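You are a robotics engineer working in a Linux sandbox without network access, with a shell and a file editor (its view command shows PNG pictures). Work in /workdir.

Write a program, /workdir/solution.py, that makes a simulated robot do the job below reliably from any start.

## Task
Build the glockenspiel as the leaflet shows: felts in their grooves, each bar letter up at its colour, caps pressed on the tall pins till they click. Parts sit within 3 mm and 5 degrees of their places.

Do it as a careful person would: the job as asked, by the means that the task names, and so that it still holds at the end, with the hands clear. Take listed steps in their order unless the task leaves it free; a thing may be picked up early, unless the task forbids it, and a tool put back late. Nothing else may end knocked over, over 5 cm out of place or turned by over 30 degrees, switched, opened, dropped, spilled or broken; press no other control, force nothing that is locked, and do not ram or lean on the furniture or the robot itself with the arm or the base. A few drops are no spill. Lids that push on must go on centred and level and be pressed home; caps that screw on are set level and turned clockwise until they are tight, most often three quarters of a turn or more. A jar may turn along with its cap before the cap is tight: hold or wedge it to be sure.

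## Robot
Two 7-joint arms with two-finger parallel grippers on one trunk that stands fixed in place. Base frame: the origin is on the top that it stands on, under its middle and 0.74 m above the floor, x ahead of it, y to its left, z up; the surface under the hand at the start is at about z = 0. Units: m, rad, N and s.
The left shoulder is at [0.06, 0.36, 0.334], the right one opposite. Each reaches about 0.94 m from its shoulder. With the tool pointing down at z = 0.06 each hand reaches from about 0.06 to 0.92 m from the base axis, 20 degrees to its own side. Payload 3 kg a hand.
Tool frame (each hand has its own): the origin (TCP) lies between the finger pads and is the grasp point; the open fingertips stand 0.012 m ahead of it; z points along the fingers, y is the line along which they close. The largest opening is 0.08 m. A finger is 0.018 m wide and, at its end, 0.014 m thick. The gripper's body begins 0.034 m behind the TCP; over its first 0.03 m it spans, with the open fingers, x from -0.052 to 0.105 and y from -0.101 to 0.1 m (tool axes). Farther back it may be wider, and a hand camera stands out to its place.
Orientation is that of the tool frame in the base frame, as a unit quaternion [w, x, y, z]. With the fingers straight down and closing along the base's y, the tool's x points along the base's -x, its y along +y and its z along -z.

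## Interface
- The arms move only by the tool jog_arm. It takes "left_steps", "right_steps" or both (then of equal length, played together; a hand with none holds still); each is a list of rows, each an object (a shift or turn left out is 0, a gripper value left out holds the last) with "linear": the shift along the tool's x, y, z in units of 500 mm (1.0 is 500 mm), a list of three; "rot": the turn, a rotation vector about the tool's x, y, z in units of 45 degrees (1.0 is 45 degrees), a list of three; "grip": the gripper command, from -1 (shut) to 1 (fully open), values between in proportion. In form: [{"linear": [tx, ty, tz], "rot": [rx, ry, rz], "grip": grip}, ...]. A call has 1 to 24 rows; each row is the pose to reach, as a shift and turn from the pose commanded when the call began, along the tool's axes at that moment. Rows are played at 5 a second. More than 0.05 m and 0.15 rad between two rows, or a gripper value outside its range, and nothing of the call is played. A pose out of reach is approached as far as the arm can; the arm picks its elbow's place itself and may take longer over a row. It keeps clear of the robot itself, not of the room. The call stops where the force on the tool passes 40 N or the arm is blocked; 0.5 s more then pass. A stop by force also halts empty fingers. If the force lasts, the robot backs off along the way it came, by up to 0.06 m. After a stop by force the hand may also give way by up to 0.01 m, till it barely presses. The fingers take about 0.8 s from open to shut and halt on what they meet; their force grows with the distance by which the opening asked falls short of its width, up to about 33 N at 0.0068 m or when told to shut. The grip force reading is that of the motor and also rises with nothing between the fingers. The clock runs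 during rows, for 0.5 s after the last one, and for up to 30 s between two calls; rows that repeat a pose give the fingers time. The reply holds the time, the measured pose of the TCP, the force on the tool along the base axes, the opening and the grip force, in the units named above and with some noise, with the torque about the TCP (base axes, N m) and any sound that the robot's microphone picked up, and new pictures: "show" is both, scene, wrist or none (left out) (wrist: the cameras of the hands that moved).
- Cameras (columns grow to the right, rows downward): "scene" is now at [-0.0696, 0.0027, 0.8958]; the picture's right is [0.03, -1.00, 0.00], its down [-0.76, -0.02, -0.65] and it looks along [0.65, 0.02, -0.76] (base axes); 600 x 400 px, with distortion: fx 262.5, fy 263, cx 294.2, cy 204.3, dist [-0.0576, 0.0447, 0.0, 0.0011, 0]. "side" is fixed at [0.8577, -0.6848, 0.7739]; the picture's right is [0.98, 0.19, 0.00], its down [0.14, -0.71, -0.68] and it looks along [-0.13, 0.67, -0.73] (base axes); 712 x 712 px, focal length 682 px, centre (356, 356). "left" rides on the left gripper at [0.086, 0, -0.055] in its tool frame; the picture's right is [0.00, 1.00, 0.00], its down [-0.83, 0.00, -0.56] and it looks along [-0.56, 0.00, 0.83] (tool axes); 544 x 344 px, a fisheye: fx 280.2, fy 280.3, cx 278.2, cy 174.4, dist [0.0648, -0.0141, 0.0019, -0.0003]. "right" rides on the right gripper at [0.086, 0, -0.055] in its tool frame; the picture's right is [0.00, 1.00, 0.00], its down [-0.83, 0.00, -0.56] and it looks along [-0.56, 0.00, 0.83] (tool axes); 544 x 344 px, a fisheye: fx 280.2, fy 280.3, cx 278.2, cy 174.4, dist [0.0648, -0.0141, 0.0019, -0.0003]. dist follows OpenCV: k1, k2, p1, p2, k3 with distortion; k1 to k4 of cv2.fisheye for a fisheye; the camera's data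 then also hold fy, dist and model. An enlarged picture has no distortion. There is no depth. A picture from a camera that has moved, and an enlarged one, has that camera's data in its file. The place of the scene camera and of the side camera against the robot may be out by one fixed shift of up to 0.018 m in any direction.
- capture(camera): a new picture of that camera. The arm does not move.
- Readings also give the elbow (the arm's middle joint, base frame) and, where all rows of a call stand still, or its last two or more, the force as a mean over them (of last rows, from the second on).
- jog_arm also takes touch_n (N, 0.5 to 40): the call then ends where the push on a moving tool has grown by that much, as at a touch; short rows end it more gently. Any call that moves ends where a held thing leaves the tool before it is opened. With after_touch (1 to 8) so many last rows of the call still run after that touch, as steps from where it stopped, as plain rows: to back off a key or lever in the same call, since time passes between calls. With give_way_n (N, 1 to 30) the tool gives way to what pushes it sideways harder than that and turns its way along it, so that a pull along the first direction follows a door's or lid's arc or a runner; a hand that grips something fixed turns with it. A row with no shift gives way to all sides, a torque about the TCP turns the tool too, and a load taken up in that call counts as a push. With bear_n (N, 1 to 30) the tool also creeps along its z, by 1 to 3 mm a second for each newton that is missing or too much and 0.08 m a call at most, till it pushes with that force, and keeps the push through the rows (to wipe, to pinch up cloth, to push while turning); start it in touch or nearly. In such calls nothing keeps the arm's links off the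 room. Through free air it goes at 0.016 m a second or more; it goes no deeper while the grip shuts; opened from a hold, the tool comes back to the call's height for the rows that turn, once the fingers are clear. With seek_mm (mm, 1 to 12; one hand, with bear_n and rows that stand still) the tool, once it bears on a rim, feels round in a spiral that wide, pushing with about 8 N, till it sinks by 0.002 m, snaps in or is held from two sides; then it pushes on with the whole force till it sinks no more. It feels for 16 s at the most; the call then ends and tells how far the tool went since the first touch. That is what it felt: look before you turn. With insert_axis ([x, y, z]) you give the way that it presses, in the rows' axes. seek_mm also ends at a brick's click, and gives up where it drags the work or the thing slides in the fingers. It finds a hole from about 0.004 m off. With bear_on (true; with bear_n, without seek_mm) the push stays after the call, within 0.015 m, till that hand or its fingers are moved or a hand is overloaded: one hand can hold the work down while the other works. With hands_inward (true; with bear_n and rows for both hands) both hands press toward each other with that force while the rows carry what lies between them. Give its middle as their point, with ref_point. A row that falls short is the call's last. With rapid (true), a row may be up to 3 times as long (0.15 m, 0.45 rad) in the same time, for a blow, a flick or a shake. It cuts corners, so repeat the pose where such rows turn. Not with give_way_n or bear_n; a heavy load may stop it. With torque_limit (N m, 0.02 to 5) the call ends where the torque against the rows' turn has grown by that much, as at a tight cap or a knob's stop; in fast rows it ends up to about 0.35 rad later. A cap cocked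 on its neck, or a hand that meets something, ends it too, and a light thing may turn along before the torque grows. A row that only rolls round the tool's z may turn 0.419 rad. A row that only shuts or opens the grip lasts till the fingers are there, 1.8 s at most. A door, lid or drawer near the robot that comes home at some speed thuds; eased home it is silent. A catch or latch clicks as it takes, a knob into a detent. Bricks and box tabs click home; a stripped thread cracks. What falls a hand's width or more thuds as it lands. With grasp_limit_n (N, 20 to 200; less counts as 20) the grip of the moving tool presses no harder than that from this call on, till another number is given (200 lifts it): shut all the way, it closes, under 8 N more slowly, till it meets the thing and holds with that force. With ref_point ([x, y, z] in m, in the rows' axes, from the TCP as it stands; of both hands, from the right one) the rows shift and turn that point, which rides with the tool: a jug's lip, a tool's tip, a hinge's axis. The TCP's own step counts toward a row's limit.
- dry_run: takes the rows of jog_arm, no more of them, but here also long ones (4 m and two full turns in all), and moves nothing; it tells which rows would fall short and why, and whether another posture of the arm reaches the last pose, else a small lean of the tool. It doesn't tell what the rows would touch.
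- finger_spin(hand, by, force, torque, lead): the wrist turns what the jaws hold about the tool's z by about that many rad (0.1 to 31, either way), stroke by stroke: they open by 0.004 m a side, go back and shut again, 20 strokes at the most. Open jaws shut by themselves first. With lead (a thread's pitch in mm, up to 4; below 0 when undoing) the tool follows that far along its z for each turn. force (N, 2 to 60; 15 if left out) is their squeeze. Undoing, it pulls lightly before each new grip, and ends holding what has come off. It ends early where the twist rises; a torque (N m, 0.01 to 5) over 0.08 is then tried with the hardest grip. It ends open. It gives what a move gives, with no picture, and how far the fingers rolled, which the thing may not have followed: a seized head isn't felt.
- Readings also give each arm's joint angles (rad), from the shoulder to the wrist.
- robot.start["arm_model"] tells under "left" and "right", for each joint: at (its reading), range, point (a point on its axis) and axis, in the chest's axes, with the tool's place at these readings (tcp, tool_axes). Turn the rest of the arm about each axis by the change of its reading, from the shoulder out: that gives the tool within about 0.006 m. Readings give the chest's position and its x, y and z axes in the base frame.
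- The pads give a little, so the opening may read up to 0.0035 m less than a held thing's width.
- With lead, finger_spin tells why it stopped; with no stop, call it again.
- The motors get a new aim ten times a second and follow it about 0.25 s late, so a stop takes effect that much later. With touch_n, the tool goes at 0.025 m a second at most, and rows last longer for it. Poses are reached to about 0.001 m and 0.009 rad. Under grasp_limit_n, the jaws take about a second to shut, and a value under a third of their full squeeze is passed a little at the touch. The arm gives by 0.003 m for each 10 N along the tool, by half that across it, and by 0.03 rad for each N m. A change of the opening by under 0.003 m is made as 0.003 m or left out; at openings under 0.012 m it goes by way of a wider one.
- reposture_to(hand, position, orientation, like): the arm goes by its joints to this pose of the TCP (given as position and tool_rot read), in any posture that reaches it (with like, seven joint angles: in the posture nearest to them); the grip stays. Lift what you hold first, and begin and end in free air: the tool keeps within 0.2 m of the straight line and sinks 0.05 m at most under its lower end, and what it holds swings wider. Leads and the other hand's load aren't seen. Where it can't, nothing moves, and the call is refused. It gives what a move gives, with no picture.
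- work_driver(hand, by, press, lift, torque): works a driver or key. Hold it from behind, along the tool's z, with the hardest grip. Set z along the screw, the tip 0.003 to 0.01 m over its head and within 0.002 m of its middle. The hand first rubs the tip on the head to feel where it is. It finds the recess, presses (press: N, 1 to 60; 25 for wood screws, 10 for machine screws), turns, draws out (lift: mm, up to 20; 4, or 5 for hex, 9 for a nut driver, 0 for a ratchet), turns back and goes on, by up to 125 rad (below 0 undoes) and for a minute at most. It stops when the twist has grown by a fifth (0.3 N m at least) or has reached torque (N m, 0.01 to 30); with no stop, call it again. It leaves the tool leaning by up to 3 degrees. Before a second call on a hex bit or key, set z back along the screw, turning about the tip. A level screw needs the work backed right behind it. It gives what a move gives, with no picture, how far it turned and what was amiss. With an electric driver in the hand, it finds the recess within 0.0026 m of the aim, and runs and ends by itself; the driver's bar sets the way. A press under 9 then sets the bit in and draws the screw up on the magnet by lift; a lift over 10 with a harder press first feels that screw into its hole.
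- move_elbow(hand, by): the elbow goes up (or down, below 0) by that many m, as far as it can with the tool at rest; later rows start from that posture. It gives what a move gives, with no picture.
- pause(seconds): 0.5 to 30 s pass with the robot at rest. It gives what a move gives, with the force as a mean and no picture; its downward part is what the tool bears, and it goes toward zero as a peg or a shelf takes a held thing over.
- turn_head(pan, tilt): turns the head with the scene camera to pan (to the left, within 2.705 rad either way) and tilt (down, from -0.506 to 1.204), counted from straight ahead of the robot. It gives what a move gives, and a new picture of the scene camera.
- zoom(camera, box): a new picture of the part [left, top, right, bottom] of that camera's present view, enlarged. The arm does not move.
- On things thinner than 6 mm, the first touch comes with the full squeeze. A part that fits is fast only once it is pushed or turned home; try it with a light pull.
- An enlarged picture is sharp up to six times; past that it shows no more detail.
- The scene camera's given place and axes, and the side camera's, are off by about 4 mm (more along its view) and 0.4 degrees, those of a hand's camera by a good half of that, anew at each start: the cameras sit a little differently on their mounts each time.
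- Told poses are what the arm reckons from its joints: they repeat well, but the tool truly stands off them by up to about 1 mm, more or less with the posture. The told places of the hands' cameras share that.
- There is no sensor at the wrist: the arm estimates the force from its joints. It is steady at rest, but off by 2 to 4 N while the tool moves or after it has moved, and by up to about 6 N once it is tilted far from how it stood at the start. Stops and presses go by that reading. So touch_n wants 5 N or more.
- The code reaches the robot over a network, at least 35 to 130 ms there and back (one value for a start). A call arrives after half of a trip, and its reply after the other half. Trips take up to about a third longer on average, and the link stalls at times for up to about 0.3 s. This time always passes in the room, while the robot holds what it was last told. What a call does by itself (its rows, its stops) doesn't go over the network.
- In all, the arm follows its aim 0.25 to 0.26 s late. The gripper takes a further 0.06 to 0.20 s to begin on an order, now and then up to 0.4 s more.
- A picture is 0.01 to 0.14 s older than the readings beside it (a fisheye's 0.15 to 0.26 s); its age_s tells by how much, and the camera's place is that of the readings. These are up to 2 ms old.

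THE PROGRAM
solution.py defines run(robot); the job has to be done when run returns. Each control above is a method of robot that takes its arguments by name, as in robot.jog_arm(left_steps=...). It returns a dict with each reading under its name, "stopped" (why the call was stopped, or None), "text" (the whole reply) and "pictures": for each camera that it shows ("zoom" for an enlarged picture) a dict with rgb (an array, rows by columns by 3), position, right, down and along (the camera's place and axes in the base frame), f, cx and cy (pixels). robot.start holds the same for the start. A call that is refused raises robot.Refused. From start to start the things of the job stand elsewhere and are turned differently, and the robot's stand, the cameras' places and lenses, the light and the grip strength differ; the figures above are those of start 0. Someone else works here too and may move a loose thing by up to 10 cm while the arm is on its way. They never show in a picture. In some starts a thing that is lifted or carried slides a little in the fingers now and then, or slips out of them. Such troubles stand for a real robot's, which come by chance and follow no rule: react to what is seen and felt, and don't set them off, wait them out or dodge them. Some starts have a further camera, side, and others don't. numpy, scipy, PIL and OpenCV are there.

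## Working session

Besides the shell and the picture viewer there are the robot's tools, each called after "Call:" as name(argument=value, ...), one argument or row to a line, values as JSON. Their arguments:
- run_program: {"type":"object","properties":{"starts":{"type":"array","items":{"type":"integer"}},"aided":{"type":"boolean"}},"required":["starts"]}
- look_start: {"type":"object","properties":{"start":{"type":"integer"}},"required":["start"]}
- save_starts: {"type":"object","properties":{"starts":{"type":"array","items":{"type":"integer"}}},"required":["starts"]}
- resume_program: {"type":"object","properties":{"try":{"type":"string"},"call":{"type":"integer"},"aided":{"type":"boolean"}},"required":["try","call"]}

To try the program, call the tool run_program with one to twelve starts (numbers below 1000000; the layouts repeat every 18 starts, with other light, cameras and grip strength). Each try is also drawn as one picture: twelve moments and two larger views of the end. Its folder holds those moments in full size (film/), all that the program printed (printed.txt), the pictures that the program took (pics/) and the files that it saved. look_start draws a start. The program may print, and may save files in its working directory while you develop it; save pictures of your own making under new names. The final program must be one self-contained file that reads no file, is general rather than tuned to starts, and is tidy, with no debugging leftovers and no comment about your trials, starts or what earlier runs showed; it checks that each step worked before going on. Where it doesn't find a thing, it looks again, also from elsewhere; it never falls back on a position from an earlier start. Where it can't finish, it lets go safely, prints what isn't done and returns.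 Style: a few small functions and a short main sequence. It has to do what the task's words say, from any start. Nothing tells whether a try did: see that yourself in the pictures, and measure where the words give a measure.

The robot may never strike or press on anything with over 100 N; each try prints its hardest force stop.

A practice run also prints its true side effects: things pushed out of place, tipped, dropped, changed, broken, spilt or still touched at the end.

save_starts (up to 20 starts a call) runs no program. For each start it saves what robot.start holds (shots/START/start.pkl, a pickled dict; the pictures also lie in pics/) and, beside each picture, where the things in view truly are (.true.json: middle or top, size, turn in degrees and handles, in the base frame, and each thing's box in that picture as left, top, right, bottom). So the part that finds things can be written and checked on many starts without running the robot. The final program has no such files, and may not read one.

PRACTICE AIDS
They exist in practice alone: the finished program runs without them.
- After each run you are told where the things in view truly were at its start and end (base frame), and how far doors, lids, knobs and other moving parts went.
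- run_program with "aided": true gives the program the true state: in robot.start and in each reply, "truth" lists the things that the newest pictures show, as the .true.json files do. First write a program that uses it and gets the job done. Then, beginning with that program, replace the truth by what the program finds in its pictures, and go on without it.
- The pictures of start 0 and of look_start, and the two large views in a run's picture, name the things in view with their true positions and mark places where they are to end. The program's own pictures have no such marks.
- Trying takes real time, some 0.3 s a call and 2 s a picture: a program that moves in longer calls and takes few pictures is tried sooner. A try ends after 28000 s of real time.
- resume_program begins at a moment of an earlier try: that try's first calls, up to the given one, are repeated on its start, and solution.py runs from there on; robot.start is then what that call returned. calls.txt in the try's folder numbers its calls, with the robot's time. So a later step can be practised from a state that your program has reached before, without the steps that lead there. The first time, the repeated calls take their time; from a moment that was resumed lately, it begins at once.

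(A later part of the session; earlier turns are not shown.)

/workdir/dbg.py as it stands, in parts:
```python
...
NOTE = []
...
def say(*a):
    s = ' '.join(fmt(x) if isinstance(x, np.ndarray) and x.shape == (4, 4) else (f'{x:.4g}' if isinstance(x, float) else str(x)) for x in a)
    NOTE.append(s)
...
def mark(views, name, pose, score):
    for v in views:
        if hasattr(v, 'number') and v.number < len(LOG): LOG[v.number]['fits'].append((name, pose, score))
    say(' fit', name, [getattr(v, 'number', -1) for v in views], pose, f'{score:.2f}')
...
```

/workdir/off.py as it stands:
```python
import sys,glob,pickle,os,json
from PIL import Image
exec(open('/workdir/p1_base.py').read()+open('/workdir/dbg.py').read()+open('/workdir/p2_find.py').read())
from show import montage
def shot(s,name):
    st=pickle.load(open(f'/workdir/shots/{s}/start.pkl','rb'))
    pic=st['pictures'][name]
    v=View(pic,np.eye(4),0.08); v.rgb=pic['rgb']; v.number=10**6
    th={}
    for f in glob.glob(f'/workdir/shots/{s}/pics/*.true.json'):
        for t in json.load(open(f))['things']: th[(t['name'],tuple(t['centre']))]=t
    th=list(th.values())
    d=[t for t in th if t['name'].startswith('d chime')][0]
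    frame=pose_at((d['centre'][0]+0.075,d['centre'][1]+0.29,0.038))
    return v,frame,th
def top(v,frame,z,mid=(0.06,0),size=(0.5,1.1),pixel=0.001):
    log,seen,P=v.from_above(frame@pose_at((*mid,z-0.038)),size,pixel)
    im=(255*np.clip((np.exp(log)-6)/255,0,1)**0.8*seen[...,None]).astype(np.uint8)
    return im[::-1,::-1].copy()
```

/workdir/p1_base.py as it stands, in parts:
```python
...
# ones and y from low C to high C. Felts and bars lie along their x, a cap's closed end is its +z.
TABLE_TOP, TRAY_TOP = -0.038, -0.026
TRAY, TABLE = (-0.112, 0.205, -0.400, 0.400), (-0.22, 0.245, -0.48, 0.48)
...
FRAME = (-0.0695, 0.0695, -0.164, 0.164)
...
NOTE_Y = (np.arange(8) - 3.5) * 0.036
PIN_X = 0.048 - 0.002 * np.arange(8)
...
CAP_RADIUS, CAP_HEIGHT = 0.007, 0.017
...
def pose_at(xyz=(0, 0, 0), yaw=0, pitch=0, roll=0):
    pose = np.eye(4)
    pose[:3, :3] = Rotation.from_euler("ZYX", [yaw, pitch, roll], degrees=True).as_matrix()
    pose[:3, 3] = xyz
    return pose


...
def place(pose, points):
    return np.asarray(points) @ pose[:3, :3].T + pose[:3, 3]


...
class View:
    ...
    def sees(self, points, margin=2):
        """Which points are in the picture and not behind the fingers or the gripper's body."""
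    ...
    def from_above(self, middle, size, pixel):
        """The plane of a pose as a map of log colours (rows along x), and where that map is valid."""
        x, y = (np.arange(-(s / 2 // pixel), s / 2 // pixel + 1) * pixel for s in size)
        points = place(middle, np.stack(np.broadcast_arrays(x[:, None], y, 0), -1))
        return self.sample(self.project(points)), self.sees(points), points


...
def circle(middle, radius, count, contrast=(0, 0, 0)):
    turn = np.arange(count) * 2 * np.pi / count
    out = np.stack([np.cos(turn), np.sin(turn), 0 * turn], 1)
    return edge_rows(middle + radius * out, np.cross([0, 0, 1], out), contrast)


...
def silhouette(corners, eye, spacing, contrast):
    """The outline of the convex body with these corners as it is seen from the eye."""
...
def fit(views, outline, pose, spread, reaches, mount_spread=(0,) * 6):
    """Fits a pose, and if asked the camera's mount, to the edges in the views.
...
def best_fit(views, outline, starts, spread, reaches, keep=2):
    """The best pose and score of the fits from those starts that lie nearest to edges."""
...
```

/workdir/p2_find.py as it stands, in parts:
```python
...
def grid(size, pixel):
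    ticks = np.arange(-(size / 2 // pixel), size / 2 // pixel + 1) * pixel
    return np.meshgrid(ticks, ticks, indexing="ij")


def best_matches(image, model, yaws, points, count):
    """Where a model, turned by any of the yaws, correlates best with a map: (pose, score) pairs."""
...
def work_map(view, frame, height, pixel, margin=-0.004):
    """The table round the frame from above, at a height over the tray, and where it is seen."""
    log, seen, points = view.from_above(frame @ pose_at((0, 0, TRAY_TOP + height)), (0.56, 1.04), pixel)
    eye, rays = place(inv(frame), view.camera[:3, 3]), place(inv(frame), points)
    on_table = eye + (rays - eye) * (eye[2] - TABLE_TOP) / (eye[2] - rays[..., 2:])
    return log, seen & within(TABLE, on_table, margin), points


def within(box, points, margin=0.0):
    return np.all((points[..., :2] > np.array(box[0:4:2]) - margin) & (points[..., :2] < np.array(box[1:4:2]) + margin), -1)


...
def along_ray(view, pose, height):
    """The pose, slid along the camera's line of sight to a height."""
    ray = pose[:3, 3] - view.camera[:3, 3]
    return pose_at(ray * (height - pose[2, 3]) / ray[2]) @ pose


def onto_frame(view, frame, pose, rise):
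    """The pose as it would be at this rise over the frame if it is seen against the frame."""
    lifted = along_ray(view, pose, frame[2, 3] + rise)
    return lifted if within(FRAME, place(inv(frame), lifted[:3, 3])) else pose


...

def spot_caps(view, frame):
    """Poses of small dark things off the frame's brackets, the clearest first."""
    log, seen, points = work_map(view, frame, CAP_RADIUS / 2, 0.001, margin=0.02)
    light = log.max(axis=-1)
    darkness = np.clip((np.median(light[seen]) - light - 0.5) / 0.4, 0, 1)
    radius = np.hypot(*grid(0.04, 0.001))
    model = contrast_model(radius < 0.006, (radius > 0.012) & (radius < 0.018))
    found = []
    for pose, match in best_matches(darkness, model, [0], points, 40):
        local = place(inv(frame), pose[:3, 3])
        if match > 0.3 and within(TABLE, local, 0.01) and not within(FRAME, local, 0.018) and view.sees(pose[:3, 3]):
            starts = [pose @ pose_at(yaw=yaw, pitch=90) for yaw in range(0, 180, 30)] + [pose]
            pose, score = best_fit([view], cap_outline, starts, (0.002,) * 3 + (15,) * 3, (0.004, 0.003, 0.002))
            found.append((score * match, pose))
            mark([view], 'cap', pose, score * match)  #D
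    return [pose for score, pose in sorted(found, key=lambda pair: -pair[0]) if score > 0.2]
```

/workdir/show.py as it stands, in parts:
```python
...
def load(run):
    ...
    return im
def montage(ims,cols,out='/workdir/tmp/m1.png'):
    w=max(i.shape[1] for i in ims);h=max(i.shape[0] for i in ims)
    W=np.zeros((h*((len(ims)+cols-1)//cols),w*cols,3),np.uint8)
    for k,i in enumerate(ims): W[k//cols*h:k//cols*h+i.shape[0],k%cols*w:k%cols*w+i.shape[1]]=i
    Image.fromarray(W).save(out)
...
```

```bash
cd /workdir && python3 - <<'E'
s=open('p2_find.py').read()
i=s.index('def spot_caps')
s=s[:i]+'''def darkness(log):
    """How much darker than all round it each place of a 1 mm map is. Strips and shadows don't count."""
    light = cv2.GaussianBlur(log.max(axis=-1), (0, 0), 1)
    x, y = grid(0.046, 0.001)
    strokes = [np.uint8((np.abs(x * np.sin(turn) - y * np.cos(turn)) < 0.0007) & (np.hypot(x, y) < 0.0225))
               for turn in np.arange(8) * np.pi / 8]
    around = np.min([cv2.morphologyEx(light, cv2.MORPH_CLOSE, stroke) for stroke in strokes], axis=0)
    return cv2.GaussianBlur(around - light, (0, 0), 3)


def spot_caps(view, frame):
    """Poses of small dark things that are not on the pins."""
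    log, seen, points = work_map(view, frame, CAP_RADIUS / 2, 0.001, margin=0.02)
    found = []
    for pose, match in best_matches(darkness(log) * seen, np.ones((1, 1)), [0], points, 30):
        pose = onto_frame(view, frame, pose, BAR_TOP + CAP_RADIUS)
        local = place(inv(frame), pose[:3, 3])
        on_pin = np.hypot(local[0] + PIN_X, local[1] - NOTE_Y).min() < 0.012
        if match > 0.3 and within(TABLE, local, 0.01) and not on_pin:
            starts = [pose @ pose_at(yaw=yaw, pitch=90) for yaw in range(0, 180, 30)] + [pose]
            pose, score = best_fit([view], cap_outline, starts, (0.002,) * 3 + (15,) * 3, (0.004, 0.003, 0.002))
            mark([view], 'cap', pose, score); say('  match', float(match))  #D
            if score > 0.2:
                found.append(pose)
    return found
'''
open('p2_find.py','w').write(s)
s=open('p1_base.py').read()
s=s.replace("TABLE_TOP, TRAY_TOP = -0.038, -0.026","TABLE_TOP, TRAY_TOP, BAR_TOP = -0.038, -0.026, 0.020")
open('p1_base.py','w').write(s)
E
cat > t6.py <<'E'
from off import *
import time
T=[];G=[]
for s in range(18):
    for cam in ('left','right'):
        v,f,th=shot(s,cam)
        NOTE.clear(); t0=time.time(); r=spot_caps(v,f); t1=time.time()-t0
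        sc=[float(l.split()[-1]) for l in NOTE]
        P=[np.array([float(x) for x in l.split('(')[1].split('|')[0].split()])/1000 for l in NOTE[::2]]
        caps=[np.array(t['centre']) for t in th if 'cap' in t['name']]
        tags=''
        for p,k,m in zip(P,sc[::2],sc[1::2]):
            d=min(norm(p[:2]-c[:2]) for c in caps); l=place(inv(f),p)
            if (l[1]>0)!=(cam=='left') and abs(l[1])>0.05: continue
            if d<0.016: T.append((m,k))
            else: tags+=f" [{l[0]:.2f},{l[1]:.2f}]{m:.2f}/{k:.2f}"
        miss=[np.round(place(inv(f),c),3)[:2] for c in caps if (c[1]>0)==(cam=='left') and v.sees(c[None],10)[0] and not any(norm(p[:2,3]-c[:2])<0.016 for p in r)]
        print(s,cam[0],tags,'MISS' if miss else '',miss or '')
T=np.array(T);print(len(T),np.percentile(T,[0,3,10,50],axis=0).round(2).T,t1)
E
python3 t6.py | cut -c1-220
```

```text
0 l  [0.17,0.41]1.01/0.87 [0.08,0.34]0.62/0.53 [0.08,0.23]0.60/0.56 [0.05,0.17]0.55/0.53 [-0.05,0.34]0.53/0.70 [-0.07,0.33]0.47/0.17 [-0.07,0.25]0.46/0.34 [-0.04,0.44]0.44/0.35 [-0.01,0.25]0.43/0.30 [0.02,0.23]0.42/0.47 
0 r  [0.05,-0.17]0.50/0.57 [0.08,-0.23]0.47/0.55 [-0.04,-0.23]0.43/0.62 [0.08,-0.35]0.41/0.64 [0.02,-0.35]0.40/0.43 [-0.09,-0.23]0.38/0.71 [0.07,-0.17]0.35/0.44 [0.02,-0.23]0.34/0.50 [-0.07,-0.24]0.34/0.53 [0.18,-0.43]0.
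1 l  [0.17,0.38]1.24/0.83 [0.21,0.29]1.02/0.82 [-0.08,0.25]0.41/0.22 [-0.08,0.33]0.40/0.28 [0.06,0.17]0.40/0.59 [-0.01,0.25]0.37/0.30 [-0.03,0.45]0.37/0.42 [-0.01,0.33]0.36/0.41 [0.08,0.35]0.36/0.78 [0.02,0.35]0.36/0.59 
1 r  [0.07,-0.23]0.49/0.49 [0.20,-0.44]0.48/0.33 [0.05,-0.17]0.47/0.53 [-0.03,-0.29]0.44/0.56 [0.02,-0.35]0.43/0.70 [-0.02,-0.25]0.41/0.28 [0.21,-0.47]0.39/0.53 [0.13,-0.14]0.39/0.42 [0.02,-0.23]0.37/0.66 [0.04,-0.24]0.3
2 l  [0.20,0.31]1.45/0.97 [0.18,0.40]0.96/0.95 [0.06,0.17]0.68/0.55 [0.08,0.23]0.57/0.48 [0.03,0.35]0.56/0.52 [0.03,0.23]0.52/0.38 [0.06,0.17]0.50/0.47 [-0.07,0.25]0.48/0.20 [0.08,0.35]0.47/0.62 [-0.08,0.33]0.45/0.26 [-0
2 r  [0.00,-0.24]0.74/0.75 [0.00,-0.26]0.63/0.68 [0.05,-0.17]0.45/0.85 [0.21,-0.44]0.39/0.63 [0.08,-0.24]0.39/0.65 [-0.07,-0.25]0.36/0.39 [0.08,-0.36]0.35/0.65 [0.02,-0.36]0.34/0.56 [-0.04,-0.33]0.30/0.67  
3 l  [0.21,0.42]0.99/0.58 [-0.03,0.45]0.31/0.26 [0.07,0.23]0.30/0.75  
3 r  [-0.03,-0.23]0.54/0.54 [0.08,-0.23]0.50/0.52 [0.05,-0.17]0.50/0.70 [0.07,-0.35]0.45/0.52 [-0.04,-0.35]0.40/0.56  
4 l  [0.20,0.39]1.04/0.87 [0.05,0.17]0.67/0.75 [0.08,0.35]0.67/0.48 [0.02,0.35]0.65/0.63 [0.08,0.23]0.56/0.47 [0.02,0.23]0.52/0.69 [0.07,0.17]0.48/0.53 [0.06,0.17]0.48/0.38 [-0.08,0.33]0.45/0.08 [-0.09,0.35]0.45/0.65 [-0
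4 r  [0.08,-0.23]0.72/0.53 [0.08,-0.35]0.55/0.57 [-0.04,-0.23]0.46/0.51 [-0.04,-0.35]0.45/0.44 [0.02,-0.23]0.44/0.57 [0.05,-0.17]0.43/0.45 [-0.04,-0.33]0.41/0.65 [0.20,-0.44]0.33/0.53 [0.20,-0.46]0.32/0.49 [-0.05,-0.36]0
5 l  [0.16,0.40]1.00/0.74 [0.18,0.35]0.97/0.86 [-0.04,0.46]0.41/0.38 [0.04,0.33]0.36/0.16 [0.05,0.17]0.35/0.67 [0.10,0.33]0.33/0.27 [-0.02,0.26]0.32/0.21 [0.02,0.35]0.31/0.57 [0.20,0.08]0.31/0.79 [-0.08,0.33]0.30/0.72  
5 r  [0.08,-0.35]0.76/0.38 [0.08,-0.23]0.75/0.50 [0.05,-0.17]0.73/0.63 [-0.03,-0.23]0.57/0.47 [-0.03,-0.35]0.56/0.59 [0.02,-0.35]0.53/0.57 [0.02,-0.23]0.49/0.48 [-0.09,-0.23]0.32/0.39 [-0.09,-0.35]0.30/0.58  
6 l  [0.19,0.36]1.33/0.85 [0.18,0.40]0.98/0.84 [0.08,0.35]0.64/0.47 [0.05,0.17]0.61/0.69 [0.02,0.36]0.59/0.61 [0.08,0.24]0.52/0.40 [0.02,0.24]0.44/0.66 [-0.13,0.37]0.42/0.71 [0.07,0.17]0.40/0.74 [-0.07,0.26]0.37/0.41 [-0
6 r  [0.07,-0.32]0.74/0.62 [0.07,-0.35]0.52/0.68 [0.07,-0.23]0.40/0.57 [-0.02,-0.29]0.32/0.61 [0.21,-0.44]0.31/0.56 [0.00,-0.23]0.30/0.60 [0.07,-0.17]0.30/0.51  
7 l  [0.21,0.38]1.07/0.69 [0.21,0.34]1.04/0.85 [0.02,0.23]0.43/0.58 [0.02,0.35]0.35/0.74 [-0.07,0.25]0.35/0.22 [-0.04,0.45]0.35/0.41 [-0.02,0.26]0.34/0.77 [-0.01,0.33]0.32/0.21 [0.05,0.17]0.32/0.73 [-0.08,0.33]0.31/0.30 
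7 r  [0.08,-0.23]0.49/0.58 [0.08,-0.35]0.46/0.47 [0.21,-0.46]0.37/0.61 [0.08,-0.17]0.35/0.65 [-0.01,-0.25]0.34/0.34 [-0.02,-0.29]0.31/0.63  
8 l  [0.21,0.32]0.85/0.97 [0.16,0.38]0.82/0.89 [-0.04,0.45]0.32/0.49  
8 r  [0.02,-0.35]0.55/0.66 [0.07,-0.23]0.41/0.57 [0.02,-0.23]0.35/0.61 [0.21,-0.44]0.34/0.41 [0.02,-0.33]0.33/0.62 [-0.08,-0.34]0.30/0.19  
9 l  [0.17,0.34]1.56/0.78 [0.20,0.39]1.04/0.84 [-0.07,0.25]0.61/0.39 [-0.08,0.32]0.57/0.20 [-0.02,0.33]0.52/0.11 [-0.01,0.25]0.47/0.30 [0.02,0.34]0.47/0.66 [0.04,0.25]0.43/0.27 [0.05,0.17]0.42/0.74 [0.02,0.23]0.38/0.34 [
9 r  [-0.02,-0.29]0.41/0.74 [0.06,-0.33]0.37/0.71 [0.05,-0.35]0.36/0.75 [0.05,-0.17]0.35/0.39 [-0.02,-0.25]0.34/0.43 [0.06,-0.23]0.33/0.54 [0.20,-0.46]0.33/0.61 [0.02,-0.23]0.32/0.50 [-0.06,-0.23]0.32/0.62 [0.21,-0.44]0.
10 l  [0.16,0.30]1.16/0.79 [0.13,0.43]0.87/0.71 [-0.08,0.36]0.74/0.67 [0.09,0.36]0.70/0.76 [-0.02,0.36]0.65/0.58 [0.03,0.37]0.64/0.72 [-0.16,0.46]0.47/0.72 [-0.17,0.49]0.46/0.56 [0.17,0.46]0.40/0.42 [-0.12,0.39]0.37/0.82
10 r  [0.08,-0.23]0.85/0.61 [0.08,-0.35]0.77/0.39 [0.05,-0.17]0.68/0.73 [0.02,-0.35]0.63/0.52 [0.02,-0.23]0.57/0.53 [0.07,-0.17]0.42/0.78 [-0.02,-0.25]0.38/0.39 [-0.05,-0.17]0.34/0.60 [-0.07,-0.24]0.34/0.37 [-0.03,-0.35]
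11 l  [0.18,0.29]1.18/0.90 [0.10,0.40]1.05/0.91 [-0.02,0.25]0.51/0.34 [-0.02,0.33]0.50/0.04 [0.05,0.17]0.50/0.60 [0.00,0.23]0.46/0.60 [-0.07,0.25]0.46/0.44 [-0.08,0.33]0.45/0.25 [0.04,0.25]0.41/0.22 [0.02,0.23]0.40/0.57 
11 r  [0.05,-0.17]0.54/0.72 [0.07,-0.23]0.53/0.52 [-0.09,-0.24]0.43/0.42 [0.02,-0.35]0.43/0.63 [0.02,-0.23]0.41/0.53 [0.08,-0.35]0.38/0.55 [-0.09,-0.35]0.33/0.64 [0.20,-0.44]0.31/0.50 [-0.04,-0.23]0.30/0.58  
12 l  [0.18,0.32]1.01/0.65 [0.15,0.41]0.84/0.67 [0.14,0.10]0.50/0.62 [0.05,0.17]0.44/0.75 [0.07,0.23]0.39/0.64 [0.02,0.35]0.38/0.61 [0.16,0.01]0.37/0.50 [-0.07,0.25]0.37/0.51 [-0.01,0.33]0.36/0.38 [0.17,-0.02]0.35/0.60  
12 r  [0.07,-0.35]0.72/0.45 [0.05,-0.17]0.63/0.63 [-0.05,-0.26]0.58/0.78 [0.07,-0.23]0.56/0.50 [0.02,-0.23]0.48/0.54 [-0.05,-0.24]0.45/0.61 [0.06,-0.17]0.42/0.63 [-0.02,-0.25]0.42/0.12 [0.20,-0.43]0.40/0.60 [-0.04,-0.35]
13 l  [0.19,0.41]0.96/0.69 [0.05,0.17]0.41/0.73 [0.21,0.32]0.36/0.60 [0.07,0.17]0.33/0.51 [-0.02,0.32]0.33/0.22 [-0.04,0.46]0.33/0.48 [-0.04,0.35]0.33/0.79 [-0.08,0.33]0.33/0.88 [-0.02,0.25]0.32/0.52 [0.07,0.35]0.32/0.55
13 r  [0.11,-0.26]0.41/0.73 [0.21,-0.43]0.38/0.66 [0.03,-0.24]0.36/0.37 [0.21,-0.46]0.34/0.60 [0.04,-0.34]0.34/0.22 [0.07,-0.35]0.31/0.57 [0.08,-0.23]0.30/0.67  
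14 l  [0.15,0.40]1.04/0.70 [0.05,0.17]0.68/0.53 [0.02,0.23]0.66/0.58 [0.08,0.23]0.66/0.33 [0.02,0.35]0.63/0.64 [0.08,0.34]0.56/0.51 [0.07,0.17]0.43/0.58 [-0.04,0.23]0.42/0.58 [-0.03,0.34]0.37/0.61 [-0.09,0.34]0.37/0.68 [
14 r  [0.08,-0.23]0.63/0.40 [0.08,-0.35]0.62/0.36 [0.05,-0.17]0.59/0.63 [0.02,-0.35]0.43/0.63 [-0.04,-0.35]0.41/0.70 [0.02,-0.23]0.41/0.49 [-0.04,-0.23]0.39/0.55 [-0.09,-0.35]0.39/0.49 [-0.09,-0.24]0.37/0.68 [0.17,-0.43]
15 l  [0.18,0.40]1.12/0.93 [0.20,0.32]1.12/0.95 [0.02,0.23]0.51/0.68 [0.08,0.23]0.49/0.51 [0.05,0.17]0.48/0.63 [0.02,0.35]0.46/0.61 [-0.07,0.25]0.42/0.17 [-0.12,0.36]0.41/0.74 [-0.16,0.45]0.40/0.39 [0.08,0.34]0.39/0.55 [
15 r  [-0.06,-0.33]0.56/0.90 [0.07,-0.23]0.55/0.45 [0.07,-0.35]0.48/0.55 [0.05,-0.17]0.47/0.61 [0.06,-0.13]0.42/0.42 [0.20,-0.43]0.37/0.53 [0.07,-0.17]0.36/0.57 [0.02,-0.23]0.35/0.49 [0.02,-0.35]0.34/0.60 [-0.04,-0.32]0.
16 l  [0.08,0.41]1.30/0.49 [0.21,0.33]0.80/0.79 [0.05,0.17]0.56/0.63 [0.02,0.23]0.53/0.65 [0.02,0.35]0.51/0.63 [0.08,0.23]0.50/0.53 [-0.07,0.25]0.44/0.16 [-0.07,0.33]0.40/0.24 [-0.16,0.45]0.38/0.37 [-0.09,0.23]0.38/0.49 
16 r  [0.08,-0.35]0.83/0.42 [0.08,-0.23]0.68/0.41 [0.05,-0.16]0.57/0.61 [0.02,-0.23]0.56/0.50 [0.02,-0.35]0.53/0.59 [-0.03,-0.23]0.42/0.55 [0.20,-0.43]0.35/0.92 [-0.09,-0.23]0.35/0.58 [0.07,-0.17]0.34/0.54 [-0.06,-0.16]0
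17 l  [0.20,0.34]0.99/0.94 [0.20,0.29]0.95/0.75 [-0.04,0.46]0.40/0.43 [0.09,0.26]0.39/0.45 [-0.03,0.26]0.38/0.75 [0.10,0.33]0.36/0.36 [0.16,0.46]0.35/0.49 [0.03,0.25]0.34/0.65 [-0.03,0.45]0.34/0.35 [-0.03,0.33]0.33/0.09 
17 r  [0.02,-0.35]0.39/0.54 [0.05,-0.17]0.36/0.63 [-0.02,-0.25]0.35/0.17 [0.02,-0.23]0.35/0.50 [0.20,-0.44]0.34/0.31 [0.20,-0.46]0.33/0.50 [-0.07,-0.25]0.31/0.32 [-0.08,-0.34]0.30/0.18 MISS [array([ 0.242, -0.297])]
106 [[0.32 0.58 0.81 1.09]
 [0.48 0.57 0.6  0.8 ]] 0.7392189502716064
```

```bash
cd /workdir && cat > t6.py <<'E'
from off import *
import show
import matplotlib; matplotlib.use('Agg')
E
python3 t6.py 2>&1 | tail -1; cat > t6.py <<'E'
from off import *
import show
rows=[]
def feats(v,f,label):
    log, seen, points = work_map(v, f, CAP_RADIUS / 2, 0.001, margin=0.02)
    D=darkness(log)*seen; L=cv2.GaussianBlur(log,(0,0),2.5); med=np.percentile(log.max(-1)[seen],75)
    for pose,m in best_matches(D,np.ones((1,1)),[0],points,25):
        l=place(inv(f),pose[:3,3])
        if m<0.3 or not within(TABLE,l,0.01): continue
        r,c=np.unravel_index(norm(points-pose[:3,3],axis=2).argmin(),D.shape)
        rows.append((label(pose[:3,3],l),m,med-L[r,c].max(),L[r,c,0]-L[r,c,2],l[0],l[1]))
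for s in range(18):
    for cam in ('left','right'):
        v,f,th=shot(s,cam)
        caps=[np.array(t['centre']) for t in th if 'cap' in t['name']]
        feats(v,f,lambda p,l: 1 if min(norm(p[:2]-c[:2]) for c in caps)<0.016 else 2 if (l[1]>0.28 and l[0]>0.075 and l[1]<0.435) else 3 if abs(l[0])<0.11 and 0.2<abs(l[1])<0.37 else 0)
L,view=show.load('8_3')
for n in (60,66,70,72,75):
    v=view(n); feats(v,v.info['frame'],lambda p,l: 4 if within(FRAME,l,0.03) else 2)
R=np.array(rows); np.save('tmp/R.npy',R)
im=np.full((600,900,3),255,np.uint8)
for k,m,a,w,x,y in R:
    cv2.circle(im,(int(m*500),int(600-a*250)),3,[(0,0,0),(255,0,0),(255,150,0),(150,150,150),(0,0,255)][int(k)],-1)
for t in np.arange(0,2.5,0.5):
    cv2.putText(im,str(t),(int(t*500),595),0,0.4,(0,0,0)); cv2.putText(im,str(t),(0,int(600-t*250)),0,0.4,(0,0,0))
Image.fromarray(im).save('tmp/m1.png')
E
python3 t6.py
```

```text
ModuleNotFoundError: No module named 'matplotlib'
```

View /workdir/tmp/m1.png

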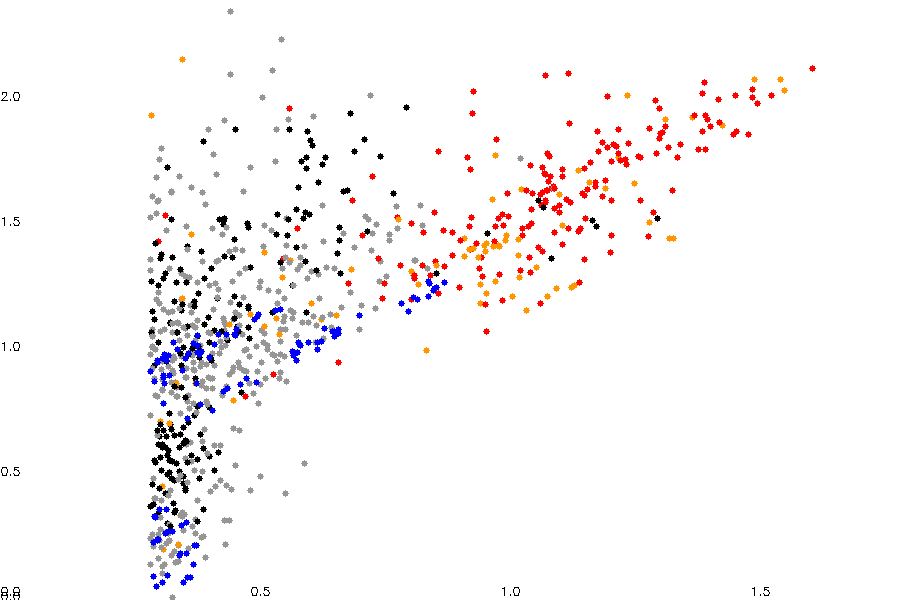

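```bash
cd /workdir && cat > t7.py <<'E'
from off import *
import show, itertools
L,view=show.load('8_3')
ns=(61,62,63,65,67,68,71,73,77)
V=[view(n) for n in ns]; P=[v.info['fits'][-1][1] for v in V]
def mk(R,H,zc,rt):
    def o(eye):
        rings=((R,-H/2),(R,H/2-zc),(rt,H/2))
        c=np.vstack([circle((0,0,z),r,32)[:,:3] for r,z in rings])
        return silhouette(c,eye,0.0012,(-1,-1,-1))
    return o
def ev(p,show=False):
    o=mk(*np.array(p)/1000); S=[]
    for v,pose in zip(V,P):
        lying=abs(pose[2,2])<0.7
        f=v.info['frame']; z=place(inv(f),pose[:3,3])[2]
        if z<0:
            lev=TABLE_TOP if z<-0.026 else TRAY_TOP
            pose=along_ray(v,pose,f[2,3]+lev+(CAP_RADIUS if lying else CAP_HEIGHT/2))
        sp=(0.0002,0.003,0.003,20,1,0) if lying else (0.003,0.003,0.0002,0,0,0) if z<0 else (0.0003,0.0003,0.003,0,0,0)
        q,s,_=fit([v],o,pose,sp,(0.002,0.001,0.0005))
        fl=fit([v],o,q@pose_at(roll=180),sp if not lying else (0.0002,0.003,0.003,20,1,0),(0.002,0.001,0.0005))[1] if show else 0
        S.append((s,fl))
    if show: print(np.round(np.array(S).T,2))
    return np.mean([s for s,_ in S])
p=np.array([7,17,3,4.8]); best=ev(p,True)
for step in (0.2,0.2,0.1,0.1):
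    for k in range(4):
        for d in (step,-step):
            while True:
                q=p.copy(); q[k]+=d*(2 if k>=2 else 1); s=ev(q)
                if s>best+1e-3: p,best=q,s
                else: break
    print(p,best)
ev(p,True)
E
python3 t7.py
```

```text
[[0.69 0.72 0.7  0.94 0.68 0.71 0.68 0.65 0.69]
 [0.45 0.48 0.46 0.96 0.61 0.48 0.61 0.47 0.59]]
[ 6.8 16.6  2.6  4.8] 0.8588836618909199
[ 6.8 16.6  2.6  4.8] 0.8588836618909199
[ 6.8 16.6  2.6  4.6] 0.8703728439701799
[ 6.8 16.6  2.6  4.6] 0.8703728439701799
[[0.93 0.8  0.94 0.79 0.82 0.83 0.91 0.93 0.88]
 [0.57 0.58 0.76 0.86 0.63 0.57 0.69 0.53 0.68]]
```

```bash
cd /workdir && ls runs/008_start3/film | head -20; python3 - <<'E'
from PIL import Image
import glob
a=Image.open('start0/pics/000_side.png').convert('RGB'); print(a.size)
fs=sorted(glob.glob('runs/008_start3/film/*.png')); print([Image.open(f).size for f in fs][:3])
E
sed -n 71,149p runs/008_start3/trace.txt | grep -n "!!\|MISSED\|fit felt \[[0-9]*, " | cut -c1-230
```

```text
00_0s.png
01_28s.png
02_58s.png
03_86s.png
04_114s.png
05_148s.png
06_195s.png
07_242s.png
08_308s.png
09_385s.png
10_484s.png
11_573s.png
(712, 712)
[(640, 400), (640, 400), (640, 400)]
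18: fit felt [20, 19] (573.3 143.4 37.5 | 86.66 -1.47 0.00) 0.55
20:   . 108.1 r (569.5 70.2 83.2 | 86.76 -0.64 0.18) err [-0.11 -0.44 35.56 | 0.18 0.83 0.10] w 0.0258 F [-0.6, 0.1, 0.8] {'touch_n': 7} !! stopped in row 9 (right hand): the force on the tool changed by as much as was asked; the 
21:MISSED the fingers met something on the way down
40: fit felt [22, 21] (573.3 142.2 39.4 | 86.74 -1.11 0.00) 0.53
42:   . 121.3 r (569.8 69.3 83.3 | 86.68 -0.32 0.01) err [-0.21 -0.63 33.37 | 0.01 0.79 -0.07] w 0.0262 F [-1.1, 0.1, -0.7] {'touch_n': 7} !! stopped in row 10 (right hand): the force on the tool changed by as much as was asked; t
43:MISSED the fingers met something on the way down
59: fit felt [24, 23] (769.0 9.3 16.8 | 90.04 -0.30 -0.00) 0.75
78: fit felt [27, 26] (622.7 9.3 42.8 | 93.41 -0.57 -0.00) 0.60
```

```bash
cd /workdir && python3 - <<'E'
from PIL import Image
a=Image.open('start0/pics/000_side.png').convert('RGB').crop((0,60,400,460)).resize((800,800),Image.LANCZOS)
b=Image.open('runs/008_start3/film/09_385s.png').convert('RGB'); c=Image.open('runs/008_start3/film/06_195s.png').convert('RGB')
W=Image.new('RGB',(1440,800)); W.paste(a,(0,0)); W.paste(b,(800,0)); W.paste(c,(800,400)); W.save('tmp/m1.png')
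E
```

```text
(no output)
```

View /workdir/tmp/m1.png

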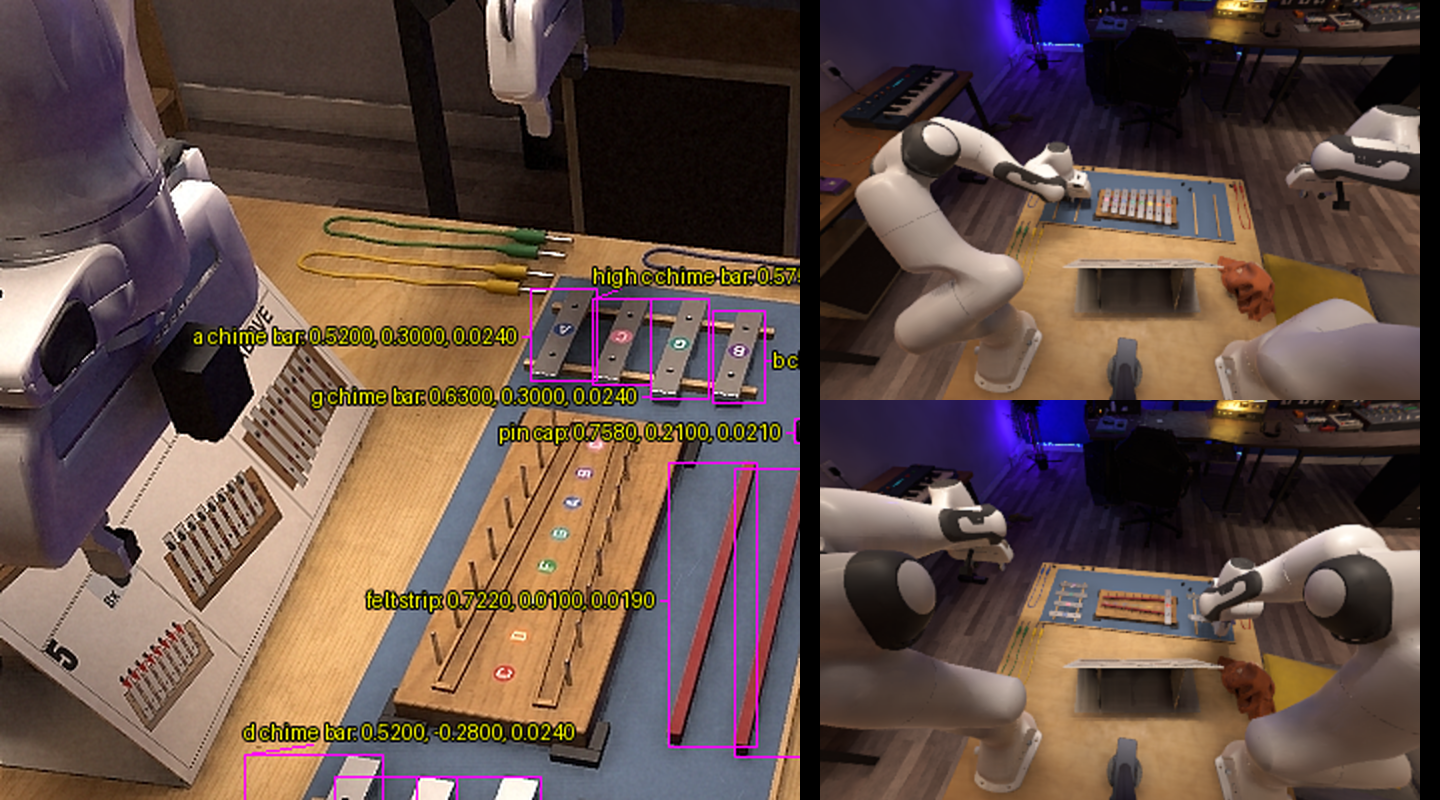

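```bash
cd /workdir && cat > t8.py <<'E'
from off import *
import show
L,view=show.load('8_3')
ims=[]
for n in (61,62,67,71,69,65):
    v=view(n); cap=v.info['fits'][-1][1]
    log,seen,P=v.from_above(pose_at(cap[:3,3]),(0.07,0.07),0.0005)
    sm=cv2.GaussianBlur(log,(0,0),1.2)
    g=norm(np.dstack(np.gradient(sm,axis=(0,1))),axis=2)/0.5
    a=(255*np.clip((np.exp(log)-6)/255,0,1)**0.7).astype(np.uint8)
    b=np.dstack([g>0.12,g>0.2,g>0.35]).astype(np.uint8)*255
    ims.append(cv2.resize(np.vstack([a,b]),None,fx=1.7,fy=1.7,interpolation=0))
montage(ims,6)
E
python3 t8.py
```

```text
(no output)
```

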